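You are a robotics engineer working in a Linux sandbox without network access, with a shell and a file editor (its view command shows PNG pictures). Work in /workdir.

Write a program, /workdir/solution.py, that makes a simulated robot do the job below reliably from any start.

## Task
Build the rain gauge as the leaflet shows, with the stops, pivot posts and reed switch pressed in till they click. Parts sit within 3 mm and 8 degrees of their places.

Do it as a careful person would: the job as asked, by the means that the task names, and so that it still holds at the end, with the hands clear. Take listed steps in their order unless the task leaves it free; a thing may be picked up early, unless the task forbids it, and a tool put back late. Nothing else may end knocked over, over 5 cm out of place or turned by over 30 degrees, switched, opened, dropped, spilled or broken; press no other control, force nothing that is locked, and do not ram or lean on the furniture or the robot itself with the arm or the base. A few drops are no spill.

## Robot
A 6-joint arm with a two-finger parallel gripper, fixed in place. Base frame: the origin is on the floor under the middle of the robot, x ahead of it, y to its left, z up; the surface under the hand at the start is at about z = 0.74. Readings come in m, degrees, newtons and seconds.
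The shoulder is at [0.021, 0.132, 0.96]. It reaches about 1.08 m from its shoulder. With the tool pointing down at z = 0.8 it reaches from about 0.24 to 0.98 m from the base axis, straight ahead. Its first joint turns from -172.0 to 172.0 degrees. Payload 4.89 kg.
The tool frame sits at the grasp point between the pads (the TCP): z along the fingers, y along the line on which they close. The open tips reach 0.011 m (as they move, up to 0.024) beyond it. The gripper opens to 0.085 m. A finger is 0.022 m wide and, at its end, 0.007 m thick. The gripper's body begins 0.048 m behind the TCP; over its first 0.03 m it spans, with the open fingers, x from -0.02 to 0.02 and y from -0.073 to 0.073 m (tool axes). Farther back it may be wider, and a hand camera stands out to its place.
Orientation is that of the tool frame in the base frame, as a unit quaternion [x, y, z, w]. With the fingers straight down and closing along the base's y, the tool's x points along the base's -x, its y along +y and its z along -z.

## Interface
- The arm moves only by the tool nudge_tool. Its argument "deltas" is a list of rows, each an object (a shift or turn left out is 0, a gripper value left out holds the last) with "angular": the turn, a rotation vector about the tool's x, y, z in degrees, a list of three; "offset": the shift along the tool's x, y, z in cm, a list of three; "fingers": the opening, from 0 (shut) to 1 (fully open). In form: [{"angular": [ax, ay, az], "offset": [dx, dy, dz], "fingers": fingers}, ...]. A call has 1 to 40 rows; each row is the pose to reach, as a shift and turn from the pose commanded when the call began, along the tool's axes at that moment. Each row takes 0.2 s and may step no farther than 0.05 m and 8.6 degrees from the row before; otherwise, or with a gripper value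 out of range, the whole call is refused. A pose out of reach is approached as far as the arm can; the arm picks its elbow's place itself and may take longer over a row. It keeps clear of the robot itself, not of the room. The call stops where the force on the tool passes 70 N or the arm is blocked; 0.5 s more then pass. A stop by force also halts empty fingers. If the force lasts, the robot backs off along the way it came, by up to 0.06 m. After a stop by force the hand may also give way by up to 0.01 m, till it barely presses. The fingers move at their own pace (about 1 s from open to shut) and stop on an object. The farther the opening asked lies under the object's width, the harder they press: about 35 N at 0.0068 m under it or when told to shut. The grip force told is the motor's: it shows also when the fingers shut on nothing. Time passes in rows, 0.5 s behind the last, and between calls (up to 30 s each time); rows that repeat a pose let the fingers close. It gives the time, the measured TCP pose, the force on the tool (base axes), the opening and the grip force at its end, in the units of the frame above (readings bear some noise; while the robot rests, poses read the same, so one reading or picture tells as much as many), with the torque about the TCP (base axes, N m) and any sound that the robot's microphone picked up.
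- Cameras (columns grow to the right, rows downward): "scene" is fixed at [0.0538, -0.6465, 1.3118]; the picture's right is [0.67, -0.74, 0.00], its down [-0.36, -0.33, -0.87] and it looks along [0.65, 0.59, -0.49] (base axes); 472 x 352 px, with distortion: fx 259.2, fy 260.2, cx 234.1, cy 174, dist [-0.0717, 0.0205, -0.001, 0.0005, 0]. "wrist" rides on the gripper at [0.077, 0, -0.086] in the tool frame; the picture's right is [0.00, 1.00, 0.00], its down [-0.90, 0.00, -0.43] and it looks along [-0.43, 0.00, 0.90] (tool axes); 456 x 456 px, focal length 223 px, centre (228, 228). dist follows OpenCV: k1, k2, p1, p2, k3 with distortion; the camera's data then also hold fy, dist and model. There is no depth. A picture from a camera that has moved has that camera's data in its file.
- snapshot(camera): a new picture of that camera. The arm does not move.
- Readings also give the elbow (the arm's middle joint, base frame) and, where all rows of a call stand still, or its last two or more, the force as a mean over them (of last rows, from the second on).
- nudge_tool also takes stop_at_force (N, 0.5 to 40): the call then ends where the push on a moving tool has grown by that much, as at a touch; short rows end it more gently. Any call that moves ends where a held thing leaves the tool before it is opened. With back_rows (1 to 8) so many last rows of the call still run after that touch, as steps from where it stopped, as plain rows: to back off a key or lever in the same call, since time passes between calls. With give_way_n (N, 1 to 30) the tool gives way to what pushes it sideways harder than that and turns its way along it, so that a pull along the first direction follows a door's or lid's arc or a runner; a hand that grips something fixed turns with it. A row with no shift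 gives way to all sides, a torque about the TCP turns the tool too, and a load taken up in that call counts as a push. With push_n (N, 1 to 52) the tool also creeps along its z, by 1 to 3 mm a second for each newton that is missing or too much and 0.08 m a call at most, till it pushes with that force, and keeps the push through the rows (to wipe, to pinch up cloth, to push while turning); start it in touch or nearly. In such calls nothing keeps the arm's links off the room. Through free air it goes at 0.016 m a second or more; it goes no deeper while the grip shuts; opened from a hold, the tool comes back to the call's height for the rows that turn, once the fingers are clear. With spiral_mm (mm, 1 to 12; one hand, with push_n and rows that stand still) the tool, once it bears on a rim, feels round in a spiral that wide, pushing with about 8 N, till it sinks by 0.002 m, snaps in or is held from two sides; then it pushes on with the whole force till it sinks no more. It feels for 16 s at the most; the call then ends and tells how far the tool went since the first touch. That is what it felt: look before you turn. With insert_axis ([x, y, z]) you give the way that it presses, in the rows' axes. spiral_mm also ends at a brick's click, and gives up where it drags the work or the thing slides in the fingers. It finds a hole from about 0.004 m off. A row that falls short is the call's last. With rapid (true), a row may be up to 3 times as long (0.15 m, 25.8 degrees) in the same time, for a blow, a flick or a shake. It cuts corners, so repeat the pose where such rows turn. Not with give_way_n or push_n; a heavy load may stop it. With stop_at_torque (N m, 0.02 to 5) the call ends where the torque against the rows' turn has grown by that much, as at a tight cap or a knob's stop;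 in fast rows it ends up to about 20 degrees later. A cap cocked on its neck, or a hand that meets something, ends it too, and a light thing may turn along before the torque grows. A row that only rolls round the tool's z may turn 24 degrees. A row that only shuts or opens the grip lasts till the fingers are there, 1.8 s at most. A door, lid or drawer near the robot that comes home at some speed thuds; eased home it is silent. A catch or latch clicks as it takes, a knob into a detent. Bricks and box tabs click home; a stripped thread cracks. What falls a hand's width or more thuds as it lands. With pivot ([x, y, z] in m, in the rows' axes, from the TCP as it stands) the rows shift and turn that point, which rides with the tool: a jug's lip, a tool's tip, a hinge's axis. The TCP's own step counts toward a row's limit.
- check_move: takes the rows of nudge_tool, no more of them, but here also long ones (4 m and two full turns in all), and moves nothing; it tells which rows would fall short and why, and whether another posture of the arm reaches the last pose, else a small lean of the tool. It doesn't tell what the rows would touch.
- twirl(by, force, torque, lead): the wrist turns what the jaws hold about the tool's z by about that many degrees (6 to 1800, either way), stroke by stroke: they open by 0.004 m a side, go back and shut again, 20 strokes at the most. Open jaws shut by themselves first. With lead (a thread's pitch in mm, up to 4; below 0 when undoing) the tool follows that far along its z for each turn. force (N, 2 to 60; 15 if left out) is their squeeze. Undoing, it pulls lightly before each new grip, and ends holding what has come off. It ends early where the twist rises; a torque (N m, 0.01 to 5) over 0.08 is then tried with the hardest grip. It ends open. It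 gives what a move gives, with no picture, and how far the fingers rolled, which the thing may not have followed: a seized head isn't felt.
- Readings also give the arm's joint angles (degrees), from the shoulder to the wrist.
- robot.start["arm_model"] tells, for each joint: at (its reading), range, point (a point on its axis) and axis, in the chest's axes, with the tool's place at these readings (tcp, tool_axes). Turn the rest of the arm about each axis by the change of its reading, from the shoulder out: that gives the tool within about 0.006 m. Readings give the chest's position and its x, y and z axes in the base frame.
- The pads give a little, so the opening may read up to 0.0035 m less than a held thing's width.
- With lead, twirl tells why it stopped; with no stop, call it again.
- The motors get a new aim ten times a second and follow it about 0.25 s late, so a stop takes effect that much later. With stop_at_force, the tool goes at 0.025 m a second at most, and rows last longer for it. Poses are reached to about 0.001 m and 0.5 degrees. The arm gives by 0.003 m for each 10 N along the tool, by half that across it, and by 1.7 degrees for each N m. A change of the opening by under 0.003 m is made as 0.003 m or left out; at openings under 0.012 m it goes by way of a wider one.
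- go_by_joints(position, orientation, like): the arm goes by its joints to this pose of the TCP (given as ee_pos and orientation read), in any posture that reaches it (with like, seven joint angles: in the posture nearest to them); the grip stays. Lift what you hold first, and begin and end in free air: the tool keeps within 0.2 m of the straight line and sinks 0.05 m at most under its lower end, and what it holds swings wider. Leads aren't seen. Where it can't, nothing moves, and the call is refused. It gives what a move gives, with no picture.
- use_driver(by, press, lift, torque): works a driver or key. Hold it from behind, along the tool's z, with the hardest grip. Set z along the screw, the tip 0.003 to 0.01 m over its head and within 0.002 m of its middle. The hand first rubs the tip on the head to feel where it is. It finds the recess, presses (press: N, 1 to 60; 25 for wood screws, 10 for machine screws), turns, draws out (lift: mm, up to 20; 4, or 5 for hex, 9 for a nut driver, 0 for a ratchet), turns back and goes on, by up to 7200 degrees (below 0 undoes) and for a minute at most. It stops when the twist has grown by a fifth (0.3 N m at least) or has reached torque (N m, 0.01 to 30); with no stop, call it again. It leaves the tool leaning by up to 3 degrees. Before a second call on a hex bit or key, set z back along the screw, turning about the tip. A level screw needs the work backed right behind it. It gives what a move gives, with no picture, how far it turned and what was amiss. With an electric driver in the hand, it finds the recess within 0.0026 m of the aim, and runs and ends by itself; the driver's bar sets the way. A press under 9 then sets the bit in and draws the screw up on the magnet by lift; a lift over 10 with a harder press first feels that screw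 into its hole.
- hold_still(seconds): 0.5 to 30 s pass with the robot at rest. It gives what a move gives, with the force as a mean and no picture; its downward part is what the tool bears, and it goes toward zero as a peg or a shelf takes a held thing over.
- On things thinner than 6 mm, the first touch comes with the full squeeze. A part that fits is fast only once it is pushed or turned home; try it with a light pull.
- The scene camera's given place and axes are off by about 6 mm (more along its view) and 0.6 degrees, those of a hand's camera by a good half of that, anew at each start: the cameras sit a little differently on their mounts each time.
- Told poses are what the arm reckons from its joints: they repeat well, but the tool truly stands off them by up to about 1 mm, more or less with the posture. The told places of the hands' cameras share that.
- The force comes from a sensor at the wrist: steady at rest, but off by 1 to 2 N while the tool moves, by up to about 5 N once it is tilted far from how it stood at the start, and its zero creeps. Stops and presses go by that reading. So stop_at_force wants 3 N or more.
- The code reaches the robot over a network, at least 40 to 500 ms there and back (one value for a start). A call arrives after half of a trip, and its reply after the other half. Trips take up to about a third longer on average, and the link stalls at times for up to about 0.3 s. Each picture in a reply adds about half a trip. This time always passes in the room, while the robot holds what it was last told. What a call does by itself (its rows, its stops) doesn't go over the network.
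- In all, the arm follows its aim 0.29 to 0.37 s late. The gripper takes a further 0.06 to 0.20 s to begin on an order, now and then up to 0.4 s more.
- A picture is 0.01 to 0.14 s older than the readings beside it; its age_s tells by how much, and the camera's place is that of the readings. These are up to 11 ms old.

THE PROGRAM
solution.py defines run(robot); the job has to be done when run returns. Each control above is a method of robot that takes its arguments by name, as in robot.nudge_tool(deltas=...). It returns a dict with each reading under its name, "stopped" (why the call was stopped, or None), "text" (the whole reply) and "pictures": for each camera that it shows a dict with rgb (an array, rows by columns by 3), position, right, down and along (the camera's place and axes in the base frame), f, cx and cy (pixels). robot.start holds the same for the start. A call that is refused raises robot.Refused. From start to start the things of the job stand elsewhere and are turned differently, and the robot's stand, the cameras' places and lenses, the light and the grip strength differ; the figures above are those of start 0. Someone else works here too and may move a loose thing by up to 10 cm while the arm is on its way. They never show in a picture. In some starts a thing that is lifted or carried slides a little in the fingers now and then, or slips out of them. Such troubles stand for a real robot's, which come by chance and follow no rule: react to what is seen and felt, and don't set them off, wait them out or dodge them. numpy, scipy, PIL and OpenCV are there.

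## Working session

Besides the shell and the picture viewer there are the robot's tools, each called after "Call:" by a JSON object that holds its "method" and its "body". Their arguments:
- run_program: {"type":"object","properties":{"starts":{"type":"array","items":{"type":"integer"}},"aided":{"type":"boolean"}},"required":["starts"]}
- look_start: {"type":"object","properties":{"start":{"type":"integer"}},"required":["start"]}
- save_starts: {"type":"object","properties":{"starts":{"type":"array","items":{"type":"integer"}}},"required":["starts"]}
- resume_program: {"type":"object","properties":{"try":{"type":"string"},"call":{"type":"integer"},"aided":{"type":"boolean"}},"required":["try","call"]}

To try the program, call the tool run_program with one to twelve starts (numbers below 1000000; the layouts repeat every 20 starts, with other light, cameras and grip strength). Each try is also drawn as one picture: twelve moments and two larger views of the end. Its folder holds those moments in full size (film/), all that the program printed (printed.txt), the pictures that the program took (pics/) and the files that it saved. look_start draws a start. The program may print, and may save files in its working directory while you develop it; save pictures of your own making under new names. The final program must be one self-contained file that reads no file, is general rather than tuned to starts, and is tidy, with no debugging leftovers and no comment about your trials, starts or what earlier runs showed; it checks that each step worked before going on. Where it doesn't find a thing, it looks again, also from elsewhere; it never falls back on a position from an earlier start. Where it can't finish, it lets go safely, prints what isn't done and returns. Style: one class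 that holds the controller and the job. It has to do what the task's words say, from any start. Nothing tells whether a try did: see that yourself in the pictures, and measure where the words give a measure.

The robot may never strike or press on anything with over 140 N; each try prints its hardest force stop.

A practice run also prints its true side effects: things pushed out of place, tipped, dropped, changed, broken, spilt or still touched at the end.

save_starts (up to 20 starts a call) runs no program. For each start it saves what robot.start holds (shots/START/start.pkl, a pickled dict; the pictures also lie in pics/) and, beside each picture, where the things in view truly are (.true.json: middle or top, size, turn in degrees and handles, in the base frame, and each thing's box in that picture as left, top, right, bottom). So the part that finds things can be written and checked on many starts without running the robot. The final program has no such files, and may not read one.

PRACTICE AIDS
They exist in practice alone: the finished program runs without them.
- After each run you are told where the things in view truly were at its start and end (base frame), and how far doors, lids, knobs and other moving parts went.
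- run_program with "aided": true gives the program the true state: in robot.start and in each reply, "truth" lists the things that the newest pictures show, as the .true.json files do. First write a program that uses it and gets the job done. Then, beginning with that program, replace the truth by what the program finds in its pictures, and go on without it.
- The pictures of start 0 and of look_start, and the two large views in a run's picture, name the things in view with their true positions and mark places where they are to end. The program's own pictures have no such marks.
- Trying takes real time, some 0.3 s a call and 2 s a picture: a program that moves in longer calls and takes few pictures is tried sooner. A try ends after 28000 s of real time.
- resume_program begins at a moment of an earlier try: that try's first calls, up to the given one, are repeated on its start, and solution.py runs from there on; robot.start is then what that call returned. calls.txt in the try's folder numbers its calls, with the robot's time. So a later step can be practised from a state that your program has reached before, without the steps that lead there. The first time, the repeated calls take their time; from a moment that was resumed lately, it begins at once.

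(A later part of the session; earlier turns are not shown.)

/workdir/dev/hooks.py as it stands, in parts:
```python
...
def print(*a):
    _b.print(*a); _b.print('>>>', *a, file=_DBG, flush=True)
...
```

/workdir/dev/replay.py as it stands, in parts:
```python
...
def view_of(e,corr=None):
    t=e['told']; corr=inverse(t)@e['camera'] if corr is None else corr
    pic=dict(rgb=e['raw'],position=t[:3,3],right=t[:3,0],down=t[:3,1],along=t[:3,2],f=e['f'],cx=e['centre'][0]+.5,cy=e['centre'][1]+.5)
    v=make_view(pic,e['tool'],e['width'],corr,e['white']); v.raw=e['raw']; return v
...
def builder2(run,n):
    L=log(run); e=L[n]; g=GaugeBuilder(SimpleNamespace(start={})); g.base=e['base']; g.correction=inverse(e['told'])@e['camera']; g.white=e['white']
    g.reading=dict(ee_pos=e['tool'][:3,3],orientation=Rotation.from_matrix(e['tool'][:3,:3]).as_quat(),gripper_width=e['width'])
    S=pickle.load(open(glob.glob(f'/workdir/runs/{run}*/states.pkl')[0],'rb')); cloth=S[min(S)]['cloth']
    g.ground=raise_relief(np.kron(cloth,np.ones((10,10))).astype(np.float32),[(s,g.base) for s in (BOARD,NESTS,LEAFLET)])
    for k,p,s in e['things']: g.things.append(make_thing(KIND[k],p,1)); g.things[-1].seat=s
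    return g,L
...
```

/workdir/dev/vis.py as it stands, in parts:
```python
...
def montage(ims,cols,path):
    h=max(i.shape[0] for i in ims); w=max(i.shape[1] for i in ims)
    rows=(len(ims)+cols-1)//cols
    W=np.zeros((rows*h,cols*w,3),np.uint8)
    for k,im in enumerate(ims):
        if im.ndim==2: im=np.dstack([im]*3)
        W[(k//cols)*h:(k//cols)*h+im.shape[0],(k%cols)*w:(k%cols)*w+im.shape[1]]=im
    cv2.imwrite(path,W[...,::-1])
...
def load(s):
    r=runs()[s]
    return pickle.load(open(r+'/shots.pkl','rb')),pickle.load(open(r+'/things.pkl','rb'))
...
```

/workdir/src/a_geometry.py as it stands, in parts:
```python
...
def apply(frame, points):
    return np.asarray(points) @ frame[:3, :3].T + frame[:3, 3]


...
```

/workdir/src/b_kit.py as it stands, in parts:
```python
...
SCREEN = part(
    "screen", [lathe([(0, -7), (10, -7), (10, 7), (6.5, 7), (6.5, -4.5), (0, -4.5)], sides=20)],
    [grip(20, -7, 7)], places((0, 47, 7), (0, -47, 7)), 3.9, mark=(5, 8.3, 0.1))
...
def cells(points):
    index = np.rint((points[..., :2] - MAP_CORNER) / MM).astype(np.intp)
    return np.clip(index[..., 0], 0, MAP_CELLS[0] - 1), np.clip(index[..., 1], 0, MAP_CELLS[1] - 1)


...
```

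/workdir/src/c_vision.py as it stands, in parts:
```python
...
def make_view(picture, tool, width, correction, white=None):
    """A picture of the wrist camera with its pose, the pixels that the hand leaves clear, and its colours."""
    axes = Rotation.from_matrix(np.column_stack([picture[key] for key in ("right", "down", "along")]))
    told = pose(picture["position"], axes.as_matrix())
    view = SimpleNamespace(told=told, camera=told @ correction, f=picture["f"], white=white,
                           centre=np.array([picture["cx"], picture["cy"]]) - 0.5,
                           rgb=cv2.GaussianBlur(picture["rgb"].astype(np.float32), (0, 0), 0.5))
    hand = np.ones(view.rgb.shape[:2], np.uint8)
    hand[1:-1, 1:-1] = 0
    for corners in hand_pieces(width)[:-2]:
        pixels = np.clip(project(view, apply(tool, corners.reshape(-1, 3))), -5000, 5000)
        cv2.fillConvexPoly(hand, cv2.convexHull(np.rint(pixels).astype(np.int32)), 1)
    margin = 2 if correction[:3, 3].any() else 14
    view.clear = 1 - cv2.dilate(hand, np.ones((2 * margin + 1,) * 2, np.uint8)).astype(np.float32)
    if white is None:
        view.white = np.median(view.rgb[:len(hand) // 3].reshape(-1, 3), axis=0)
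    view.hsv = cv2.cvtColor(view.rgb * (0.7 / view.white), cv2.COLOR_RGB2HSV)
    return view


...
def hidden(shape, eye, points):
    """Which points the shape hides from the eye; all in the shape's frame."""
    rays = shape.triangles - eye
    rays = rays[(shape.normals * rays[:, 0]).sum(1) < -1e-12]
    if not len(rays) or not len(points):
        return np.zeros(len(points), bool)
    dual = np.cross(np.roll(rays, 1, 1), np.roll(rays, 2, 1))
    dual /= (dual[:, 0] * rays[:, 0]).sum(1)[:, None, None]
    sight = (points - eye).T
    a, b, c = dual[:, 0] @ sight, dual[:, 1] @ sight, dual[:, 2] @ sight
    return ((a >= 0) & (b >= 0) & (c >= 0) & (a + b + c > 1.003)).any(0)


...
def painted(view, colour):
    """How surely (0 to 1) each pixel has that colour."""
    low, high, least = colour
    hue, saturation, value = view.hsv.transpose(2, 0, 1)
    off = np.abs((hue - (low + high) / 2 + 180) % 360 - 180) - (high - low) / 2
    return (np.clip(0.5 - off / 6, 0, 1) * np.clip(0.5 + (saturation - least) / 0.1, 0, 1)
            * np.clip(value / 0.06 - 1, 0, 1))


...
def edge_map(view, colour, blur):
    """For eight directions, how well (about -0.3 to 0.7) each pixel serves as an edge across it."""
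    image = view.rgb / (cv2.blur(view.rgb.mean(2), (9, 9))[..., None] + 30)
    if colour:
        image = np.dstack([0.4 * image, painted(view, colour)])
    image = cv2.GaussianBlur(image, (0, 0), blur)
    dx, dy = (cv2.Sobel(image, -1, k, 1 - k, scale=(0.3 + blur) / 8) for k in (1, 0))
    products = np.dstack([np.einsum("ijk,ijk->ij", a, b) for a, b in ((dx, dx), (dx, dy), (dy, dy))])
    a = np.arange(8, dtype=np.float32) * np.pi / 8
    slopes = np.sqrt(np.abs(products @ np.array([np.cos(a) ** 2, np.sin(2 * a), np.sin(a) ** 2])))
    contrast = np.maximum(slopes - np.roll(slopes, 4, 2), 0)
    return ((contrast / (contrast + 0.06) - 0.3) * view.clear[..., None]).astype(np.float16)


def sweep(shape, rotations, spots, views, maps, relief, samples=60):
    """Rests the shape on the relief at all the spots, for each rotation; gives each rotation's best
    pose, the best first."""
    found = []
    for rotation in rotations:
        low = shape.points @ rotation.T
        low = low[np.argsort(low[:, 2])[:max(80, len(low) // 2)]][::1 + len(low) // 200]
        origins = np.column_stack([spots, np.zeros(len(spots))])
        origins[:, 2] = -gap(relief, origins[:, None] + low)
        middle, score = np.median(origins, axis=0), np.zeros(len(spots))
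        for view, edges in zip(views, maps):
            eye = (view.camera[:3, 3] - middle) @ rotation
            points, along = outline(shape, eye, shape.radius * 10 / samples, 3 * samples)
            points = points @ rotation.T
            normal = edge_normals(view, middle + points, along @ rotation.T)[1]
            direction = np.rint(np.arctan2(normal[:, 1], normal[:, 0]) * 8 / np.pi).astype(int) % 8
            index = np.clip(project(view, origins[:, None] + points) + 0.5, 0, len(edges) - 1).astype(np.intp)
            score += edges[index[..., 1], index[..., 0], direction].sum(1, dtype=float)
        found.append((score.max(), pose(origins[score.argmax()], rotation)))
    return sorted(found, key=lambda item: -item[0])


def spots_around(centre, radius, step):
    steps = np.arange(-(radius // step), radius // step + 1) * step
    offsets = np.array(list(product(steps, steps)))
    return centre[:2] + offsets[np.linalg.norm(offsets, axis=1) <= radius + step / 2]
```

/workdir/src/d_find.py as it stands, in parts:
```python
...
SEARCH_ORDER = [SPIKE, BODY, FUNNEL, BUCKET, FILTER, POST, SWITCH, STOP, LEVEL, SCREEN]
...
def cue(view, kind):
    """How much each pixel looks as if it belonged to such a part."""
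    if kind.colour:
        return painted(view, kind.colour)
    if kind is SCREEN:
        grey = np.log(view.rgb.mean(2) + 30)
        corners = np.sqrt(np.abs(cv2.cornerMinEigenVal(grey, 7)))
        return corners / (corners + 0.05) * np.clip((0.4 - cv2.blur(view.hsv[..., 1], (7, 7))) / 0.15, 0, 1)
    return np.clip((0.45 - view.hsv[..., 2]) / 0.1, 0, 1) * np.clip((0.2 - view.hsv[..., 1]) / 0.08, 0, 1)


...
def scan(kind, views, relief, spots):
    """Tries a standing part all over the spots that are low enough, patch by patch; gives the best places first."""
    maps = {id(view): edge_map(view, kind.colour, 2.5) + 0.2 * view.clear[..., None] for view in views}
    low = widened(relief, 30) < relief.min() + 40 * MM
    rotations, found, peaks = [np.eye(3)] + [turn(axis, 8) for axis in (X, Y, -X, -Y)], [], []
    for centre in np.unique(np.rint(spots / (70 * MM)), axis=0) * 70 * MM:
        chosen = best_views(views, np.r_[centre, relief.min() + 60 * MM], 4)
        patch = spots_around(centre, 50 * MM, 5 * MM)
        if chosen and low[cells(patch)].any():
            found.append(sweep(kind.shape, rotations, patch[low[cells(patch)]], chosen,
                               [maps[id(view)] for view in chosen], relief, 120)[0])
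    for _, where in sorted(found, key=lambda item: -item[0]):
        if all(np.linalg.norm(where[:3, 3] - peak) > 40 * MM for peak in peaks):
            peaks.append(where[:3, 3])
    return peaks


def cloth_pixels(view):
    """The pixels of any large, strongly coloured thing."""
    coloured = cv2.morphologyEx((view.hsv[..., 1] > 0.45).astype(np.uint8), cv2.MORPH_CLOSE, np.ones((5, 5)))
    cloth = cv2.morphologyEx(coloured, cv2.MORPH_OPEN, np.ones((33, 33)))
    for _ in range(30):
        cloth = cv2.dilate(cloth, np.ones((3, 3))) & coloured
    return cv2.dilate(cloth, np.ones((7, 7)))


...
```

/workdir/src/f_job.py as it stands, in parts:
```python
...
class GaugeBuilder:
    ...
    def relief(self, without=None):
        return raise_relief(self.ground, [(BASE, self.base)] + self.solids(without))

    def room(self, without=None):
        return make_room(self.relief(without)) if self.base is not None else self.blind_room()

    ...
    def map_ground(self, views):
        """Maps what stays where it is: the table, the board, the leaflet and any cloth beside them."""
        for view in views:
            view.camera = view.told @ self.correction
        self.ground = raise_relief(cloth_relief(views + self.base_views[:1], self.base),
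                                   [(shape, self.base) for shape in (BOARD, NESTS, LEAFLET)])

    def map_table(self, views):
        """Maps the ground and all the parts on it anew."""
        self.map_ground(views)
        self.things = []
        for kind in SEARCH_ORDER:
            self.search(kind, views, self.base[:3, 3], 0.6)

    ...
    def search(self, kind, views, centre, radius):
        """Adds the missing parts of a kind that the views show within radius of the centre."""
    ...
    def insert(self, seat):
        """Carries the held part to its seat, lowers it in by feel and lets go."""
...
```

```bash
cd /workdir && sed -n 300,570p src/f_job.py; cat dev/replay.py dev/sum.py dev/p.sh
```

```text
    def inspect(self, thing):
        """Measures a part's pose in near views from two or three sides."""
        kind, room, views = thing.kind, self.room(), []
        top = np.r_[thing.pose[:2, 3], apply(thing.pose, kind.shape.corners)[:, 2].max()]
        distance = 0.135 + kind.shape.radius / 2
        for _ in range(2):
            views += filter(None, [self.look_at(top, distance, room, views)])
        for end in SIDES:
            if kind.mark and abs(right_way_up(kind, thing.pose, views)) < 0.5:
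                prefer = unit(end * thing.pose[:3, 2] + 1.1 * Z)
                views += filter(None, [self.look_at(top, distance, room, prefer=prefer)])
        guesses = [thing.pose] + [berth for berth in self.berths(kind) if distance_between(berth, thing.pose) < 12 * MM]
        score, where = locate(kind, thing.pose[:3, 3], 10 * MM, views, self.relief(thing),
                              self.solids(thing) + [(NESTS, self.base), (SOCKETS, self.base)], guesses)
        if score < least_likeness(kind):
            self.forget(thing)
            self.seek(kind, thing.pose[:3, 3])
            raise RuntimeError(f"a {kind.name} was not where it was expected")
        thing.pose, thing.likeness = where, score
        self.notice_moves(views, thing)
        return views

    # ------------------------------------------------------------ handling

    def pick(self, thing, plan):
        """Takes the part as planned, after a last look from over it, and lifts it."""
        kind, covers = thing.kind, self.solids(thing) + [(NESTS, self.base)]
        goal = plan.source @ plan.hold
        self.travel(shifted(goal, HOVER * way_out(goal)), plan.opening)
        view = self.look()
        where = fit(kind.shape, plan.source, [view], (3, 2, 1), covers, sight_leeway(view, plan.source, 1.2 * MM))
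        if likeness(kind, where, [view], covers) < 0.5 * least_likeness(kind) and share_seen(kind.shape, where, view, covers) > 0.5:
            raise RuntimeError(f"the {kind.name} has moved")
        goal = where @ plan.hold
        self.reach(shifted(goal, 16 * MM * way_out(goal)))
        self.feel(goal)
        if self.reading["stopped"]:
            if distance_between(self.tool, goal) > 2.5 * MM:
                raise RuntimeError(f"the fingers met something on their way to the {kind.name}")
            self.rise(0.6 * MM)
        else:
            self.reach(goal)
        hold = inverse(shifted(where, self.tool[:3, 1] * (self.tool[:3, 1] @ (self.tool - goal)[:3, 3]))) @ self.tool
        self.set_fingers(0)
        if self.width < 1.5 * MM or plan.width and not -3.5 * MM < self.width - plan.width < 2.5 * MM:
            self.set_fingers(plan.opening)
            raise RuntimeError(f"the fingers did not close on the {kind.name} as planned")
        self.held = SimpleNamespace(thing=thing, hold=hold, width=self.width, source=where)
        lifted = shifted(self.tool, (kind.entry + 12 * MM) * way_out(self.tool))
        if distance_between(where, self.base) < 0.2:
            self.lift_gently(between(self.tool, lifted, 0.6))
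        self.follow([lifted], 0.01)

    def lift_gently(self, goal):
        """Lifts the held part, but lets go again if the base would come up with it."""
        start, name = self.tool, self.held.thing.kind.name
        self.feel(goal, 3.5)
        if self.reading["stopped"]:
            self.feel(start)
            self.let_go()
            raise RuntimeError(f"the {name} is stuck")

    def measure_hold(self, view):
        """Corrects the held part's pose in the fingers, in which it may have slid down or swung."""
        kind, tool, reaches = self.held.thing.kind, self.tool, (4, 2.5, 1.5, 1)
        where, closing, sag = tool @ inverse(self.held.hold), tool[:3, 1], -way_out(tool)

        def leeway(slide, angle):
            shifts = [slide * sag, 0.7 * MM * np.cross(closing, sag), 0.3 * MM * closing]
            twists = [np.r_[shift, 0, 0, 0] for shift in shifts] + [np.r_[0, 0, 0, np.radians(angle) * closing]]
            return None if kind is BODY or kind is FUNNEL else twists

        pads = apply(tool, (0, 0, tip_reach(self.width) - 4 * MM))
        moves = [pose(pads + slide * MM * sag, turn(closing, angle)) @ pose(-pads)
                 for slide, angle in ((3, 0), (6, 0), (10, 0), (2, 10), (2, -10))]
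        poses = [fit(kind.shape, where, [view], reaches, leeway=leeway(0.7 * MM, 1.2))]
        poses += [fit(kind.shape, move @ where, [view], reaches, leeway=leeway(3 * MM, 6)) for move in moves]
        scores = [likeness(kind, where, [view], ()) for where in poses]
        self.held.hold = inverse(poses[np.argmax([scores[0] + 0.1] + scores[1:])]) @ tool

    def measure_host(self, kind, view):
        """How far this view shows the part's host to stand off its known pose, as a pose to put before it."""
        host = next((thing for thing in self.things if thing.kind.name == kind.host), None)
        shape, known = (host.kind.shape, host.pose) if host else (SOCKETS, self.base)
        covers = self.solids(host) + [(kind.shape, self.tool @ inverse(self.held.hold))]
        return fit(shape, known, [view], (3, 2, 1), covers, level_leeway(0.5 * MM, 0.2)) @ inverse(known)

    def let_go(self):
        """Opens the fingers on the part where it is and draws the hand up."""
        thing, hold, width = self.held.thing, self.held.hold, self.held.width
        thing.pose, self.held = self.tool @ inverse(hold), None
        self.set_fingers(max(width + RELEASE, 14 * MM))
        self.rise(HOVER)

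    def insert(self, seat):
        """Carries the held part to its seat, lowers it in by feel and lets go."""
        kind = self.held.thing.kind
        self.travel(shifted(seat @ self.held.hold, (kind.entry + 12 * MM) * Z))
        view = self.look()
        self.measure_hold(view)
        goal = self.measure_host(kind, view) @ seat @ self.held.hold
        self.reach(shifted(goal, (kind.entry + 3 * MM) * Z))

        def stands_higher_than(height):
            return not self.clicked and self.tool[2, 3] - goal[2, 3] > height

        for force in (TOUCH, 2 * TOUCH):
            if stands_higher_than(kind.proud + 1.5 * MM):
                self.feel(shifted(goal, -2 * MM * Z), force)
        if stands_higher_than(0.6 * kind.entry):
            self.send([self.tool] * 3, push_n=10, spiral_mm=3, insert_axis=(-self.tool[2, :3]).tolist())
        if stands_higher_than(kind.entry - 0.5 * MM):
            raise RuntimeError(f"the {kind.name} did not go into its seat")
        self.let_go()

    def press(self, thing):
        """Presses a part with the tips of the shut fingers, harder and harder till it clicks."""
        room = self.room(thing)
        top = apply(thing.pose, thing.kind.shape.corners[:, 2].max() * Z)
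        tools = [pose(top + tip_reach(0) * Z, self.base[:3, :3] @ turn(Z, bearing) @ DOWN) for bearing in (90, -90)]
        tools = [tool for tool in tools if clearance(room, tool, 0) > -2 * MM]
        if not tools:
            raise RuntimeError(f"there is no room to press the {thing.kind.name}")
        goal = min(tools, key=lambda tool: abs(arm_posture(tool)[1] - arm_posture(self.tool)[1]))
        self.travel(shifted(goal, 12 * MM * Z), 0)
        self.reach(shifted(goal, 4 * MM * Z))
        self.feel(shifted(goal, -5 * MM * Z))
        for force in PRESSES:
            if not self.clicked:
                self.send([self.tool] * 6, push_n=force)
        self.back_off()
        if not self.clicked:
            raise RuntimeError(f"the {thing.kind.name} did not click")

    def back_off(self):
        """Draws the hand up from whatever it may be pressing on."""
        self.send([shifted(self.tool, 10 * MM * k * Z) for k in range(1, 5)])

    def set_aside(self, thing, targets):
        """Moves a part that can't be brought to the targets from where it lies to a spot from which it can."""
        kind, room = thing.kind, self.room(thing)
        spot = free_spot(kind, room, self.base)
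        for rotation in stages(kind, spot, targets, room, self.tool):
            poses = releases(kind, spot, rotation)
            plan = plan_transfer(kind, thing.pose, poses, room, self.tool)
            if plan:
                target = poses[plan.target]
                break
        else:
            plan, rotation = plan_pinch(kind, thing.pose, room), thing.pose[:3, :3]
            target = resting(kind, spot, rotation)
        if plan is None:
            raise RuntimeError(f"the {kind.name} can't be gripped where it lies")
        self.pick(thing, plan)
        self.put_down(target)
        thing.pose = resting(kind, spot, rotation)

    def put_down(self, target):
        goal = target @ self.held.hold
        self.travel(shifted(goal, 18 * MM * Z))
        self.feel(shifted(goal, -4 * MM * Z), 4)
        self.let_go()

    def seat_under(self, thing):
        """The index of the free seat in which the part sits, or None."""
        return next((index for index in self.free_seats(thing.kind)
                     if is_seated(thing.kind, thing.pose, self.seat_pose(thing.kind, index))), None)

    def bring(self, thing):
        """Puts the part into a free seat if it can be brought there in one go, else sets it aside."""
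        kind = thing.kind
        seats = [spun for index in self.free_seats(kind)[:2] for spun in spins(kind, self.seat_pose(kind, index))]
        targets = [shifted(seat, kind.proud * Z) for seat in seats]
        plan = plan_transfer(kind, thing.pose, targets, self.room(thing), self.tool)
        if plan is None:
            return self.set_aside(thing, targets)
        self.pick(thing, plan)
        self.insert(seats[plan.target])

    def fit_part(self, kind):
        """One step towards filling a seat of that kind: looks at a part, then moves, presses or accepts it."""
        loose = [thing for thing in self.of_kind(kind) if thing.seat is None]
        if not loose:
            return self.seek(kind)
        thing = min(loose, key=lambda t: (t.tries // 4, -t.tries, distance_between(t.pose, self.tool)))
        thing.tries += 1
        self.inspect(thing)
        index = self.seat_under(thing)
        if index is None:
            self.clicked = False
            return self.bring(thing)
        if kind.proud and not self.clicked:
            self.press(thing)
        thing.seat, thing.pose, self.clicked = index, self.seat_pose(kind, index), False

    def recheck(self, kinds):
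        """Looks at the parts of these kinds that merely rest in their seats; one that has left it counts as loose."""
        things = [thing for thing in self.things if thing.kind in kinds and not thing.kind.proud]
        top = np.r_[self.base[:2, 3], max(thing.pose[2, 3] for thing in things)]
        room, views = self.room(), []
        for _ in range(2):
            views += filter(None, [self.look_at(top, 0.17, room, views)])
        for thing in things:
            kind, covers = thing.kind, self.solids(thing) + [(SOCKETS, self.base)]
            seeing = [view for view in views if share_seen(kind.shape, thing.pose, view, covers) > 0.4]
            where = fit(kind.shape, thing.pose, seeing, (3, 2, 1), covers)
            if seeing and (likeness(kind, where, seeing, covers) < 0.6 * least_likeness(kind)
                           or not alike(kind, where, thing.pose)):
                print(f"A {kind.name} may have left its seat.")
                thing.seat, thing.tries = None, 1

    def recover(self):
        """After a mishap: puts a held part back, or looks for one that has dropped, and draws the hand up."""
        held, place = self.held, self.tool[:3, 3]
        if held and self.has_slipped():
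            self.held = None
            self.forget(held.thing)
            self.back_off()
            self.seek(held.thing.kind, place)
            if held.thing.kind is BODY:
                self.recheck(INSIDE)
        elif held and held.source is not None:
            source, held.source = held.source, None
            self.back_off()
            self.put_down(source)
        elif held:
            self.feel(pose(np.r_[place[:2], self.ground.min()], self.tool[:3, :3]), 4)
            self.let_go()
        else:
            self.back_off()

    def attempt(self, action, *arguments):
        """Does something and recovers from any mishap; tells whether it went smoothly."""
        for count in range(4):
            try:
                self.recover() if count else action(*arguments)
                return not count
            except (RuntimeError, self.robot.Refused) as mishap:
                print(f"Mishap: {mishap}.")
        return False

    def fill(self, kinds):
        """Fills the free seats of these kinds, in their order, as long as it gets on; tells whether all are filled."""
        idle = 0
        while idle < STEPS_PER_SEAT and (missing := self.missing(kinds)):
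            self.attempt(self.fit_part, missing[0])
            idle = 0 if len(self.missing(kinds)) < len(missing) else idle + 1
        return not self.missing(kinds)

    def complete(self, kinds, checked):
        """Fills all seats of these kinds and looks the checked ones over; tells whether all are in place."""
        for _ in range(3):
            if not self.fill(kinds):
                return False
            if self.attempt(self.recheck, checked) and not self.missing(kinds):
                return True
        return self.fill(kinds)

    def park(self):
        self.travel(pose((*(self.tool if self.base is None else self.base)[:2, 3] - (0.22, 0), 1.02), DOWN), OPENING)

    def build(self):
        """The whole job: first what goes inside, then the body with what it carries."""
        if not (any(self.attempt(self.take_stock) for _ in range(3))
                and self.complete(INSIDE, INSIDE) and self.complete(LEAFLET_STEPS, OUTSIDE)):
            print("Not fitted:", ", ".join(kind.name for kind in self.missing(LEAFLET_STEPS)))
        self.attempt(self.park)


def run(robot):
    GaugeBuilder(robot).build()
import sys,time; sys.path.insert(0,'/workdir/dev')
from vis import *
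use()
KIND={k.name:k for k in LEAFLET_STEPS}
SHAPE={k.name:k.shape for k in LEAFLET_STEPS}; SHAPE['sockets']=SOCKETS
def log(run):
    L=pickle.load(open(glob.glob(f'/workdir/runs/{run}*/log.pkl')[0],'rb'))
    return L
def view_of(e,corr=None):
    t=e['told']; corr=inverse(t)@e['camera'] if corr is None else corr
    pic=dict(rgb=e['raw'],position=t[:3,3],right=t[:3,0],down=t[:3,1],along=t[:3,2],f=e['f'],cx=e['centre'][0]+.5,cy=e['centre'][1]+.5)
    v=make_view(pic,e['tool'],e['width'],corr,e['white']); v.raw=e['raw']; return v
def builder(L,n,nsurvey=19):
    g=GaugeBuilder(SimpleNamespace(start={})); e=L[n]; g.base=e['base']; g.correction=inverse(e['told'])@e['camera']; g.white=e['white']
    g.reading=dict(ee_pos=e['tool'][:3,3],orientation=Rotation.from_matrix(e['tool'][:3,:3]).as_quat(),gripper_width=e['width'])
    g.survey_views=[view_of(x,g.correction) for x in L[:nsurvey]]
    g.ground=raise_relief(cloth_relief(g.survey_views,g.base),[(s,g.base) for s in (BOARD,NESTS,LEAFLET)])
    g.things=[SimpleNamespace(kind=KIND[k],pose=p,seat=s,likeness=1,tries=0,snaps=0) for k,p,s in e['things']]
    return g
def draw(view,items,P,r,s):
    u,v=np.round(np.clip(project(view,P),r,455-r))
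    im=cv2.getRectSubPix(np.ascontiguousarray(view.raw),(2*r+1,2*r+1),(float(u),float(v)))
    im=cv2.resize(im,None,fx=s,fy=s,interpolation=cv2.INTER_CUBIC)
    for shape,where in items:
        p,_=seen_edges(shape,where,view,spacing=1.5)
        if len(p):
          for q in (project(view,apply(where,p))-[u-r,v-r]+0.5)*s-0.5:
            cv2.circle(im,(int(round(q[0])),int(round(q[1]))),0 if s<5 else 1,(0,255,0) ,-1)
    return im[::-1,::-1].copy()
def show(run,ns,r=50,s=3,cols=4,overlay=True):
    L=log(run); ims=[]
    for n in ns:
        e=L[n]; v=view_of(e); items=[(SHAPE[k],p) for k,p in e['items']]
        P=items[0][1][:3,3] if items else apply(e['tool'],[0,0,0.04])
        im=draw(v,items if overlay else [],P,r,s); cv2.putText(im,str(n),(2,12),0,0.45,(255,0,0),1); ims.append(im)
    montage(ims,cols,'/workdir/pics/m.png')
def mm(v): return (np.asarray(v)*1000).round(1)
def state(run,call):
    S=pickle.load(open(glob.glob(f'/workdir/runs/{run}*/states.pkl')[0],'rb')); return S[max(c for c in S if c<=call)]
def builder2(run,n):
    L=log(run); e=L[n]; g=GaugeBuilder(SimpleNamespace(start={})); g.base=e['base']; g.correction=inverse(e['told'])@e['camera']; g.white=e['white']
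    g.reading=dict(ee_pos=e['tool'][:3,3],orientation=Rotation.from_matrix(e['tool'][:3,:3]).as_quat(),gripper_width=e['width'])
    S=pickle.load(open(glob.glob(f'/workdir/runs/{run}*/states.pkl')[0],'rb')); cloth=S[min(S)]['cloth']
    g.ground=raise_relief(np.kron(cloth,np.ones((10,10))).astype(np.float32),[(s,g.base) for s in (BOARD,NESTS,LEAFLET)])
    for k,p,s in e['things']: g.things.append(make_thing(KIND[k],p,1)); g.things[-1].seat=s
    return g,L
def rel(g,W): return mm(apply(inverse(g.base),W[:3,3])), round(angle_between(W[:3,2],Z))
def nearest(g,name,p): return min((t for t in g.things if t.kind.name==name),key=lambda t:np.linalg.norm(apply(inverse(g.base),t.pose[:3,3])[:2]*1000-p))
# one-screen summary of runs: sum.py prefix
import sys,glob,re
for d in sorted(glob.glob(f'/workdir/runs/{sys.argv[1]}*'),key=lambda d:int(d.split('start')[1])):
    try: L=open(d+'/debug.txt').read().split('\n')
    except Exception: print(d,'no debug'); continue
    picks=[re.search(r'pick (\w+)',l).group(1) for l in L if '] pick ' in l]
    print(d.split('/')[-1],'picks',len(picks),'spirals',sum('spiral' in l for l in L),'end',L[-2][:22])
    last=''
    for i,l in enumerate(L):
        if l.startswith('['): last=l.split()[0]
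        if l.startswith('>>>'): print('   ',last,l[4:120])
        m=re.search(r'hold change \(tool\) \((.*?)\) ([\d.]+)deg like ([\d.]+)',l)
        if m and (max(abs(float(x)) for x in m.group(1).split(','))>2 or float(m.group(2))>3): print('   ',last,'slide',m.groups())
        if 'spiral' in l: print('   ',last,'spiral',[re.search(r'pick (\w+)',x).group(1) for x in L[:i] if '] pick ' in x][-1])
#!/bin/bash
# condensed log: p.sh run [from] [to]
f=$(ls -d /workdir/runs/$1*/debug.txt | head -1)
sed -n "${2:-1},${3:-\$}p" $f | sed 's/stopped in row [0-9]*: //; s/   send {.stop_at_force.: /feel /; s/ [0-9]*s c[0-9]*\]/]/; s/   send {.push_n.: /push /; s/it sank and bears again, or is held from two sides/SANK/; s/the tool went since the first touch/went/; s/np.float64//g' | cut -c1-${W:-170}
```

```bash
cd /workdir && sed -i 's/L\[-2\]\[:22\]/(L[-2] if len(L)>1 else "")[:22]/' dev/sum.py && dev/p.sh 023_start11 1 60; ls runs/023_start11 runs/023_start10 runs/023_start12; cat runs/023_start10/printed.txt | tail; tail -3 runs/023_start10/calls.txt
```

```text
[96] base (755.6,-110.0,761.0) corr (0.3,-0.4,-3.8)
[96] body (108.4,255.0,38.7) t0 0.65 | funnel (114.4,-275.1,18.8) t0 0.71 | bucket (-19.4,175.1,3.3) t0 0.53 | filter (160.1,21.8,13.0) t0 0.74 | post (-99.2,162.8,-6.5) 
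[104] inspect stop (-0.3,300.0,-4.2) t90 0.76 moved (-0.3,0.2,-0.1) views [31, 32]
[104] pick stop lean 15 roll -16 cost 0.7 open 21 depth 9.7
[114] feel 6} left (-0.3,0.2,0.6) F [ 0.9 -0.2  0.5] w20.9  
[118]    send shut w11.9 g31 at (-2.4,299.1,18.0) t165 
[119]   held w11.9 view 33
[123] feel 4} left (-0.1,-0.3,-3.2) F [-0.4 -0.2  1.4] w11.9 TOUCH 
[123]   let go at (-180.0,-19.8,-14.8) t90
[132] inspect stop (-179.7,-20.1,-14.7) t90 0.79 moved (0.3,-0.1,-0.7) views [34, 35]
[132] pick stop lean 55 roll -55 cost 2.3 open 21 depth 8.8
[140] feel 6} left (-0.5,0.1,0.5) F [-2.4 -0.7  2.6] w21.6  
[144]    send shut w11.9 g30 at (-171.8,-5.2,5.2) t125 
[145] feel 3.5} left (0.1,-0.3,0.1) F [-2.1 -0.3  1.7] w11.9  
[146]   held w11.9 view 36
[152]   hold change (tool) (0.1,-0.0,0.1) 0.2deg like 0.35 view 37
[152]   host off (-0.2,0.3,-0.2)
[154] feel 6} left (-0.2,0.5,-3.5) F [-1.2 -0.8  2. ] w11.9 TOUCH 
[154]   let go at (-0.2,-23.1,10.3) t0
[163] inspect stop (-0.2,-23.3,10.1) t0 0.76 moved (-0.1,-0.2,-0.2) views [38, 39]
[165]    send shut w0.0 g25 at (0.3,-22.8,54.4) t180 
[169] feel 6} left (-0.3,-0.1,-5.2) F [-0.1 -0.6  1.2] w0.0 TOUCH 
[170] push 20} left (-0.2,0.0,0.5) F [-1.7  1.2 19.1] w0.0  
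[171] push 32} left (-0.4,-0.1,1.4) F [-6.3  4.2 31.2] w0.0  {'heard': 'snap'}
[183] inspect stop (-81.3,456.7,-14.7) t90 0.73 moved (-0.2,0.3,-0.5) views [40, 41]
[183] pick stop lean 20 roll -30 cost -1.0 open 15 depth 3.5
[194] feel 6} left (0.3,0.5,-0.2) F [ 0.5 -0.5  0.4] w14.4  
[198]    send shut w0.0 g21 at (-88.0,449.9,13.1) t160 
>>> Mishap: the fingers did not close on the stop as planned.
[199]   recover: w14.8 at (-88.0,450.0,13.2) t160  
[209] inspect stop (-80.6,458.2,-14.4) t90 0.77 moved (0.7,1.4,0.3) views [43, 44]
[209] pick stop lean 20 roll -40 cost -1.0 open 16 depth 3.5
[220] feel 6} left (0.1,0.1,0.0) F [0.5 0.  0.3] w15.8  
[224]    send shut w0.0 g25 at (-87.9,451.3,12.6) t160 
>>> Mishap: the fingers did not close on the stop as planned.
[225]   recover: w15.8 at (-88.2,451.3,12.7) t160  
[236] inspect stop (-82.1,460.6,-14.4) t90 0.76 moved (-1.5,2.4,0.1) views [46, 47]
[236] pick stop lean 20 roll -10 cost -1.0 open 20 depth 5.7
[243] feel 6} left (0.1,-0.3,-0.4) F [ 0.3 -0.8  0.6] w20.5  
[247]    send shut w0.0 g21 at (-88.9,463.2,13.4) t160 
>>> Mishap: the fingers did not close on the stop as planned.
[248]   recover: w20.2 at (-88.9,463.2,13.7) t160  
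[259] inspect stop (-76.9,458.2,-14.5) t90 0.74 moved (5.2,-2.4,-0.1) views [49, 50]
>>> Mishap: the stop can't be gripped where it lies.
[259]   recover: w85.0 at (-80.8,494.1,77.8) t162  
[268] inspect stop (-76.9,458.4,-14.3) t90 0.79 moved (-0.0,0.2,0.2) views [51, 52]
>>> Mishap: the stop can't be gripped where it lies.
[268]   recover: w85.0 at (-119.4,424.0,34.2) t180  
[275] inspect stop (-77.0,458.5,-14.5) t90 0.71 moved (-0.1,0.1,-0.1) views [53, 54]
>>> Mishap: the stop can't be gripped where it lies.
[275]   recover: w85.0 at (-101.4,416.9,28.6) t162  
[283] inspect stop (-77.2,458.5,-14.3) t90 0.76 moved (-0.2,0.0,0.2) views [55, 56]
[283] pick stop lean 40 roll 20 cost -1.0 open 23 depth 5.1
[293] feel 6} left (0.3,0.0,0.0) F [ 0.3 -0.8  1.3] w22.3  
[297]    send shut w0.0 g23 at (-91.9,457.7,7.6) t140 
>>> Mishap: the fingers did not close on the stop as planned.
[298]   recover: w22.7 at (-91.9,457.7,7.6) t140  
[322] seek stop [('(0.0,-23.0,9.0) t0', (0.76)), ('(-69.9,457.5,-11.5) t26', (0.53))]
>>> Mishap: a stop was not where it was expected.
[322]   recover: w85.3 at (-71.7,417.5,138.2) t180  
runs/023_start10:
calls.txt
debug.txt
film
film.png
pics
printed.txt
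solution.py

runs/023_start11:
calls.txt
debug.txt
film
film.png
log.pkl
pics
printed.txt
solution.py
states.pkl

runs/023_start12:
calls.txt
debug.txt
film
film.png
pics
printed.txt
solution.py
97 175.6 s nudge_tool
98 177.1 s nudge_tool
99 177.6 s snapshot
```

```bash
cd /workdir && export OMP_NUM_THREADS=1 OPENBLAS_NUM_THREADS=1 && cat > dev/t1.py <<'E'
import sys; sys.path.insert(0,'/workdir/dev'); from replay import *
g,L=builder2('023_start11',42)
ims=[]
for n in (40,41,42,45):
    v=view_of(L[n]); ims.append(v.raw[::-1,::-1].copy())
h=(g.relief()-g.ground.min())
c=cells(apply(g.base,np.array([-0.081,0.457,0])))
sub=h[c[0]-100:c[0]+100,c[1]-100:c[1]+100]
im=cv2.applyColorMap(np.clip(sub/0.1*255,0,255).astype(np.uint8),cv2.COLORMAP_JET)[::-1,::-1,::-1]
im=cv2.resize(im,(456,456),interpolation=cv2.INTER_NEAREST); cv2.circle(im,(228,228),10,(255,255,255),1)
ims.append(im)
montage(ims,3,'/workdir/pics/m.png')
print((sub[::10,::10][::-1,::-1]*1000).round().astype(int))
E
python3 dev/t1.py
```

```text
[[160 160 160 160 160 160 160 160 150 130 120 100  70  50   0   0   0   0
    0  10]
 [160 160 160 160 160 160 160 150 140 130 110  80  70  50   0   0   0   0
    0  10]
 [160 160 160 160 160 160 150 140 130 120 100  80  50  30   0   0   0   0
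    0  10]
 [160 160 160 150 140 130 130 120 110  90  70  60  50  30   0   0   0   0
    0  10]
 [160 150 150 140 120 110 110 110 100  60  60  50  30  20   0   0   0   0
    0  10]
 [ 90 100 130 120 110  90  80  80  40  40  40  50  30  20   0   0   0   0
    0  10]
 [ 80  90 100 110  90  80  20  20  20  30  30  40  30   0   0   0   0   0
    0  10]
 [ 80  90  90  90  80  60  10  10  10  10  20  20   0   0   0   0   0   0
    0  10]
 [ 70  70  70  70  60   0   0   0   0   0   0   0   0   0   0   0   0   0
    0  10]
 [ 70  60  60  60  50   0   0   0   0  11   0   0   0   0   0   0   0   0
    0  10]
 [ 50  40  40  40  20   0   0   0   0   0   0   0   0   0   0   0   0   0
    0  10]
 [ 30  20  10   0   0   0   0   0   0   0   0   0   0   0   0   0   0   0
    0  10]
 [  0   0   0   0   0   0   0   0   0   0   0   0   0   0   0   0   0   0
    0  10]
 [  0   0   0   0   0   0   0   0   0   0   0   0   0   0   0   0   0   0
    0   0]
 [  0   0   0   0   0   0   0   0   0   0   0   0   0   0   0   0   0   0
    0   0]
 [  0   0   0   0   0   0   0   0   0   0   0   0   0   0   0   0   0   0
    0   0]
 [  0   0   0   0   0   0   0   0   0   0   0   0   0   0   0   0   0   0
    0   0]
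 [  0   0   0   0   0   0   0   0   0   0   0   0   0   0   0   0   0   0
    0   0]
 [  0   0   0   0   0   0   0   0   0   0   0   0   0   0   0   0   0   0
    0   0]
 [  0   0   0   0   0   0   0   0   0   0   0   0   0   0   0   0   0   0
    0   0]]
```

View /workdir/pics/m.png

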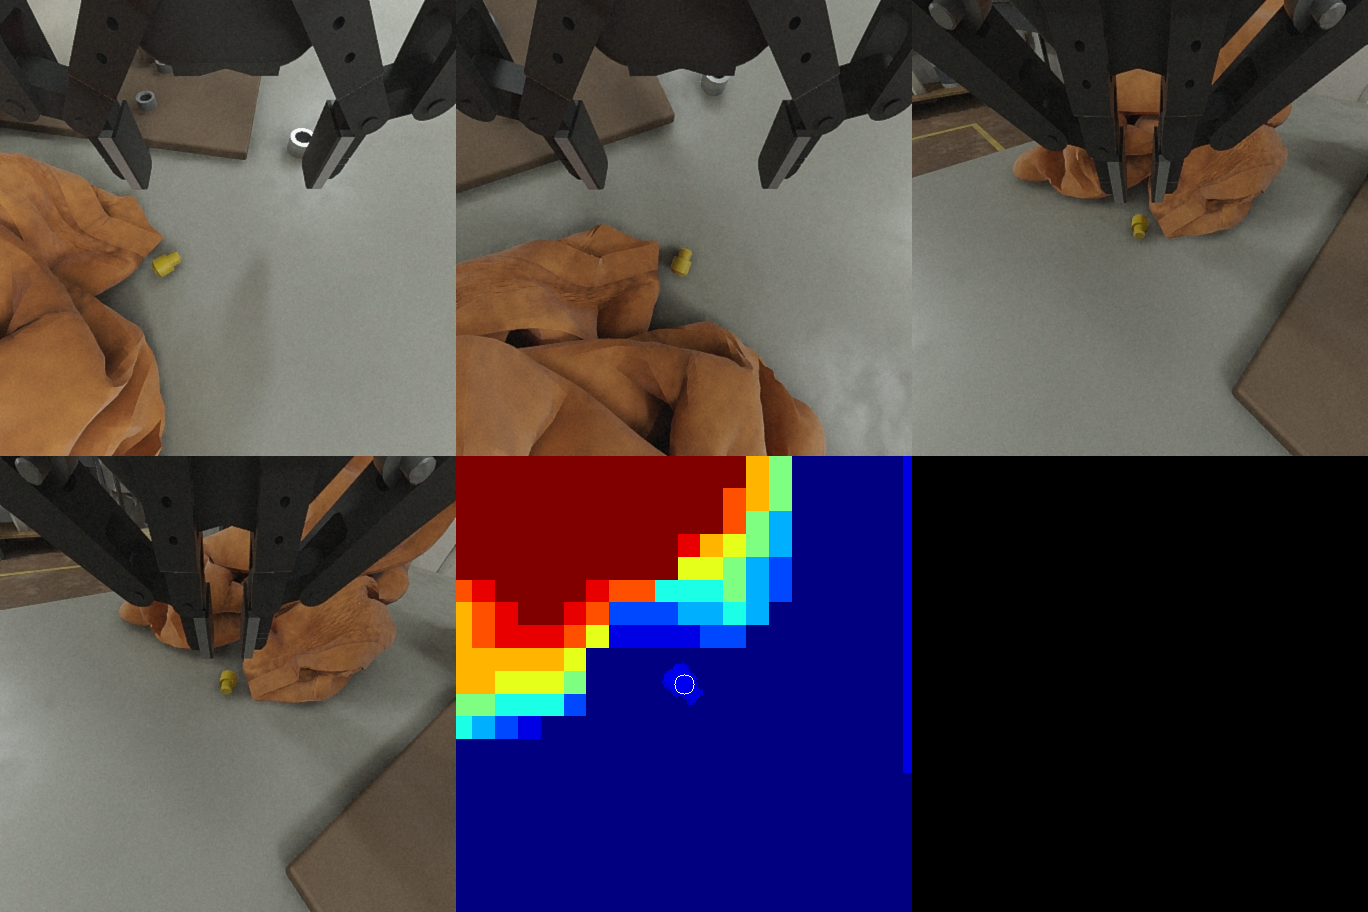

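```bash
cd /workdir && export OMP_NUM_THREADS=1 OPENBLAS_NUM_THREADS=1 && cat dev/vis.py | head -30; cat > dev/mem.py <<'E'
import sys; sys.path.insert(0,'/workdir/dev'); from replay import *
import resource, cProfile, pstats
def rss(): return resource.getrusage(resource.RUSAGE_SELF).ru_maxrss//1024
print('import',rss())
g,L=builder2(sys.argv[1],31); L=L[:31]
print('log',rss())
views=[view_of(e,g.correction) for e in L[1:19]+L[24:26]]; g.base_views=[view_of(e,g.correction) for e in L[:1]+L[19:24]+L[26:31]]
print('views',rss())
t=time.process_time(); pr=cProfile.Profile(); pr.enable()
g.map_table(views); pr.disable()
print('map',rss(),time.process_time()-t)
print([(t.kind.name,round(t.likeness,2)) for t in g.things])
pstats.Stats(pr).sort_stats('cumtime').print_stats(22)
E
python3 dev/mem.py 023_start11 2>&1 | cut -c1-150
```

```text
import numpy as np, cv2, pickle
def montage(ims,cols,path):
    h=max(i.shape[0] for i in ims); w=max(i.shape[1] for i in ims)
    rows=(len(ims)+cols-1)//cols
    W=np.zeros((rows*h,cols*w,3),np.uint8)
    for k,im in enumerate(ims):
        if im.ndim==2: im=np.dstack([im]*3)
        W[(k//cols)*h:(k//cols)*h+im.shape[0],(k%cols)*w:(k%cols)*w+im.shape[1]]=im
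    cv2.imwrite(path,W[...,::-1])
def proj(pic,P):
    d=np.asarray(P,float)-pic['position']
    z=d@pic['along']
    return np.stack([pic['cx']+pic['f']*(d@pic['right'])/z,pic['cy']+pic['f']*(d@pic['down'])/z],-1)
def rect(pic,o,ex,ey,w,h,res):
    u,v=np.meshgrid((np.arange(int(w/res))+.5)*res-w/2,(np.arange(int(h/res))+.5)*res-h/2)
    P=np.array(o)+u[...,None]*np.array(ex)+v[...,None]*np.array(ey)
    uv=proj(pic,P).astype(np.float32)-0.5
    return cv2.remap(np.ascontiguousarray(pic['rgb']),uv[...,0],uv[...,1],cv2.INTER_CUBIC)
def crop(pic,P,r,s):
    u,v=proj(pic,P)
    im=cv2.getRectSubPix(np.ascontiguousarray(pic['rgb']),(2*r,2*r),(float(u),float(v)))
    return cv2.resize(im,None,fx=s,fy=s,interpolation=cv2.INTER_CUBIC)[::-1,::-1].copy()
import glob
def runs():
    d={}
    for f in sorted(glob.glob('/workdir/runs/00[5-7]_start*/things.pkl')):
        d[int(f.split('start')[1].split('/')[0])]=f.rsplit('/',1)[0]
    return dict(sorted(d.items()))
def load(s):
    r=runs()[s]
import 84
log 161
views 301
map 485 36.612089839999996
[('spike', np.float64(0.61)), ('spike', np.float64(0.61)), ('spike', np.float64(0.6)), ('spike', np.float64(0.58)), ('spike', np.float64(0.58)), ('spi
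         7562714 function calls (7562706 primitive calls) in 36.623 seconds

   Ordered by: cumulative time
   List reduced from 295 to 22 due to restriction <22>

   ncalls  tottime  percall  cumtime  percall filename:lineno(function)
        1    0.001    0.001   36.623   36.623 /workdir/src/f_job.py:218(map_table)
       10    0.022    0.002   36.144    3.614 /workdir/src/f_job.py:239(search)
      155    6.828    0.044   20.874    0.135 /workdir/src/c_vision.py:246(sweep)
       13    0.002    0.000   19.276    1.483 /workdir/src/d_find.py:217(locate)
        7    0.147    0.021   14.354    2.051 /workdir/src/d_find.py:63(likely_spots)
        1    0.109    0.109   11.717   11.717 /workdir/src/d_find.py:90(scan)
       31    0.001    0.000    7.671    0.247 /workdir/src/d_find.py:224(judged)
    41604    6.700    0.000    6.706    0.000 /workdir/src/c_vision.py:25(project)
     9004    0.850    0.000    6.593    0.001 /workdir/src/c_vision.py:61(outline)
    11012    4.551    0.000    6.228    0.001 /workdir/src/c_vision.py:48(hidden)
      132    0.005    0.000    5.125    0.039 /workdir/src/d_find.py:195(refine)
      225    0.133    0.001    5.082    0.023 /workdir/src/c_vision.py:161(fit)
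      132    0.002    0.000    4.215    0.032 /workdir/src/d_find.py:186(likeness)
     2422    0.196    0.000    4.098    0.002 /workdir/src/c_vision.py:78(covered)
     2083    0.048    0.000    3.780    0.002 /workdir/src/c_vision.py:90(seen_edges)
      104    0.060    0.001    3.069    0.030 /workdir/src/d_find.py:147(colour_overlap)
   222824    2.750    0.000    2.750    0.000 {method 'reduce' of 'numpy.ufunc' objects}
     5801    0.855    0.000    1.800    0.000 /workdir/src/c_vision.py:112(edge_offsets)
       66    0.521    0.008    1.774    0.027 /workdir/src/c_vision.py:232(edge_map)
```

```bash
cd /workdir && export OMP_NUM_THREADS=1 OPENBLAS_NUM_THREADS=1 && python3 - <<'E'
import re
def sub(f,a,b,n=1):
    s=open(f).read(); assert s.count(a)>=1,(f,a); open(f,'w').write(s.replace(a,b))
f='src/c_vision.py'
sub(f,'''np.ones((2 * margin + 1,) * 2, np.uint8)).astype(np.float32)''','''np.ones((2 * margin + 1,) * 2, np.uint8))''')
sub(f,'''    view.hsv = cv2.cvtColor(view.rgb * (0.7 / view.white), cv2.COLOR_RGB2HSV)
    return view
''','''    return view


def hsv(view):
    """The picture's hues, saturations and values, with the table taken for grey."""
    return cv2.split(cv2.cvtColor(view.rgb * (0.7 / view.white), cv2.COLOR_RGB2HSV))
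''')
sub(f,'''with its pose, the pixels that the hand leaves clear, and its colours."""''','''with its pose and the pixels that the hand leaves clear."""''')
sub(f,'''    hue, saturation, value = view.hsv.transpose(2, 0, 1)
    off = np.abs((hue - (low + high) / 2 + 180) % 360 - 180) - (high - low) / 2
''','''    hue, saturation, value = hsv(view)
    off = 180 - np.abs(180 - np.abs(hue - (low + high) / 2)) - (high - low) / 2
''')
sub(f,'''how well (about -0.3 to 0.7) each pixel''','''how well (-30 to 70) each pixel''')
sub(f,'''    return ((contrast / (contrast + 0.06) - 0.3) * view.clear[..., None]).astype(np.float16)''','''    return np.rint((100 * contrast / (contrast + 0.06) - 30) * view.clear[..., None]).astype(np.int8)''')
sub(f,'''.sum(1, dtype=float)''','''.sum(1)''')
f='src/d_find.py'
sub(f,'''    if kind is SCREEN:
        grey = np.log(view.rgb.mean(2) + 30)''','''    _, saturation, value = hsv(view)
    if kind is SCREEN:
        grey = np.log(view.rgb.mean(2) + 30)''')
sub(f,'cv2.blur(view.hsv[..., 1], (7, 7))','cv2.blur(saturation, (7, 7))')
sub(f,'(0.45 - view.hsv[..., 2]) / 0.1, 0, 1) * np.clip((0.2 - view.hsv[..., 1])','(0.45 - value) / 0.1, 0, 1) * np.clip((0.2 - saturation)')
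sub(f,'+ 0.2 * view.clear[..., None] for','+ 20 * view.clear[..., None].astype(np.int8) for')
sub(f,'(view.hsv[..., 1] > 0.45)','(hsv(view)[1] > 0.45)')
E
grep -n hsv src/*.py; python3 dev/mem.py 023_start11 2>&1 | cut -c1-150 | head -16; python3 - <<'E'
import json,glob,numpy as np
for s in range(20):
    f=glob.glob(f'/workdir/shots/{s}/pics/*scene.true.json')
    if not f: print(s,'none'); continue
    d=json.load(open(f[0]))
    if s==0: print(type(d), (d if isinstance(d,list) else list(d.values())[0])[:1])
    break
E
```

```text
src/c_vision.py:24:def hsv(view):
src/c_vision.py:218:    hue, saturation, value = hsv(view)
src/d_find.py:56:    _, saturation, value = hsv(view)
src/d_find.py:110:    coloured = cv2.morphologyEx((hsv(view)[1] > 0.45).astype(np.uint8), cv2.MORPH_CLOSE, np.ones((5, 5)))
import 84
log 161
views 197
map 381 37.080718382
[('spike', np.float64(0.61)), ('spike', np.float64(0.61)), ('spike', np.float64(0.6)), ('spike', np.float64(0.58)), ('spike', np.float64(0.58)), ('spi
         7563838 function calls (7563830 primitive calls) in 37.112 seconds

   Ordered by: cumulative time
   List reduced from 298 to 22 due to restriction <22>

   ncalls  tottime  percall  cumtime  percall filename:lineno(function)
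        1    0.004    0.004   37.112   37.112 /workdir/src/f_job.py:218(map_table)
       10    0.028    0.003   36.610    3.661 /workdir/src/f_job.py:239(search)
      155    6.227    0.040   20.789    0.134 /workdir/src/c_vision.py:250(sweep)
       13    0.003    0.000   20.001    1.539 /workdir/src/d_find.py:218(locate)
        7    0.155    0.022   13.876    1.982 /workdir/src/d_find.py:64(likely_spots)Traceback (most recent call last):
  File "<stdin>", line 6, in <module>
TypeError: 'float' object is not subscriptable
```

```bash
cd /workdir && export OMP_NUM_THREADS=1 OPENBLAS_NUM_THREADS=1 && cat > dev/mem2.py <<'E'
import sys; sys.path.insert(0,'/workdir/dev'); from replay import *
import resource, tracemalloc
g,L=builder2(sys.argv[1],31); L=L[:31]
views=[view_of(e,g.correction) for e in L[1:19]+L[24:26]]; g.base_views=[view_of(e,g.correction) for e in L[:1]+L[19:24]+L[26:31]]
tracemalloc.start()
def pk(n): print(n,tracemalloc.get_traced_memory()[1]>>20); tracemalloc.reset_peak()
g.map_ground(views); pk('ground')
g.things=[]
for kind in SEARCH_ORDER:
    g.search(kind, views, g.base[:3, 3], 0.6); pk(kind.name)
g.room(); pk('room')
E
python3 dev/mem2.py 023_start11; python3 -c "
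import json,glob
d=json.load(open(glob.glob('/workdir/shots/11/pics/*scene.true.json')[0])); print(d.keys()); print([t for t in d['things'] if 'shirt' in str(t)])"
```

```text
ground 49
spike 40
body 86
funnel 40
bucket 167
filter 74
post 81
switch 90
stop 66
level 66
screen 63
room 54
dict_keys(['time_s', 'things'])
[]
```

```bash
cd /workdir && export OMP_NUM_THREADS=1 OPENBLAS_NUM_THREADS=1 && cat > dev/sub.py <<'E'
def sub(f,a,b):
    f='/workdir/'+f; s=open(f).read(); assert s.count(a)==1,(f,a,s.count(a)); open(f,'w').write(s.replace(a,b))
E
python3 - <<'E'
import sys; sys.path.insert(0,'dev'); from sub import sub
f='src/c_vision.py'
sub(f,'''    dual /= (dual[:, 0] * rays[:, 0]).sum(1)[:, None, None]
    sight = (points - eye).T
    a, b, c = dual[:, 0] @ sight, dual[:, 1] @ sight, dual[:, 2] @ sight
    return ((a >= 0) & (b >= 0) & (c >= 0) & (a + b + c > 1.003)).any(0)
''','''    dual = (dual / (dual[:, 0] * rays[:, 0]).sum(1)[:, None, None]).astype(np.float32).transpose(1, 0, 2)
    result = []
    for sight in np.array_split((points - eye).astype(np.float32), 1 + len(points) // 200):
        a, b, c = dual @ sight.T
        result.append(((a >= 0) & (b >= 0) & (c >= 0) & (a + b + c > 1.003)).any(0))
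    return np.concatenate(result)
''')
sub(f,'''    offsets = np.array(list(product(steps, steps)))
''','''    offsets = np.dstack(np.meshgrid(steps, steps, indexing="ij")).reshape(-1, 2)
''')
E
python3 dev/mem.py 023_start11 2>&1 | cut -c1-150 | head -26;  python3 -c "
import json,glob
d=json.load(open(glob.glob('/workdir/shots/11/pics/*scene.true.json')[0])); print([t for t in d['things']][-3:])"
```

```text
import 84
log 161
views 197
map 280 35.313511761
[('spike', np.float64(0.61)), ('spike', np.float64(0.61)), ('spike', np.float64(0.6)), ('spike', np.float64(0.58)), ('spike', np.float64(0.58)), ('spi
         7878348 function calls (7878340 primitive calls) in 35.193 seconds

   Ordered by: cumulative time
   List reduced from 314 to 22 due to restriction <22>

   ncalls  tottime  percall  cumtime  percall filename:lineno(function)
        1    0.005    0.005   35.193   35.193 /workdir/src/f_job.py:218(map_table)
       10    0.024    0.002   34.632    3.463 /workdir/src/f_job.py:239(search)
      155    6.314    0.041   20.604    0.133 /workdir/src/c_vision.py:252(sweep)
       13    0.003    0.000   18.621    1.432 /workdir/src/d_find.py:218(locate)
        7    0.160    0.023   14.260    2.037 /workdir/src/d_find.py:64(likely_spots)
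        1    0.040    0.040   11.397   11.397 /workdir/src/d_find.py:91(scan)
    41590    7.459    0.000    7.465    0.000 /workdir/src/c_vision.py:29(project)
       31    0.001    0.000    7.067    0.228 /workdir/src/d_find.py:225(judged)
     9002    0.895    0.000    6.256    0.001 /workdir/src/c_vision.py:67(outline)
      132    0.005    0.000    5.165    0.039 /workdir/src/d_find.py:196(refine)
      224    0.141    0.001    5.121    0.023 /workdir/src/c_vision.py:167(fit)
    11010    2.785    0.000    4.936    0.000 /workdir/src/c_vision.py:52(hidden)
     2081    0.050    0.000    3.706    0.002 /workdir/src/c_vision.py:96(seen_edges)
     2420    0.198    0.000    3.342    0.001 /workdir/src/c_vision.py:84(covered)
      132    0.002    0.000    3.341    0.025 /workdir/src/d_find.py:187(likeness)
[{'name': 'bucket stop', 'centre': [0.754, 0.19, 0.756], 'size': [0.012, 0.012, 0.017], 'yaw': 20.0, 'tilt': 90, 'foot_top_z': [0.75, 0.762]}, {'name': 'pivot post', 'centre': [0.655, 0.053, 0.754], 'size': [0.016, 0.008, 0.032], 'yaw': -81.0, 'tilt': 90, 'foot_top_z': [0.75, 0.758], 'box': [189, 161, 197, 166]}, {'name': 'pivot post', 'centre': [0.636, -0.076, 0.754], 'size': [0.016, 0.008, 0.032], 'yaw': -29.0, 'tilt': 90, 'foot_top_z': [0.75, 0.758], 'box': [206, 177, 211, 183]}]
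```

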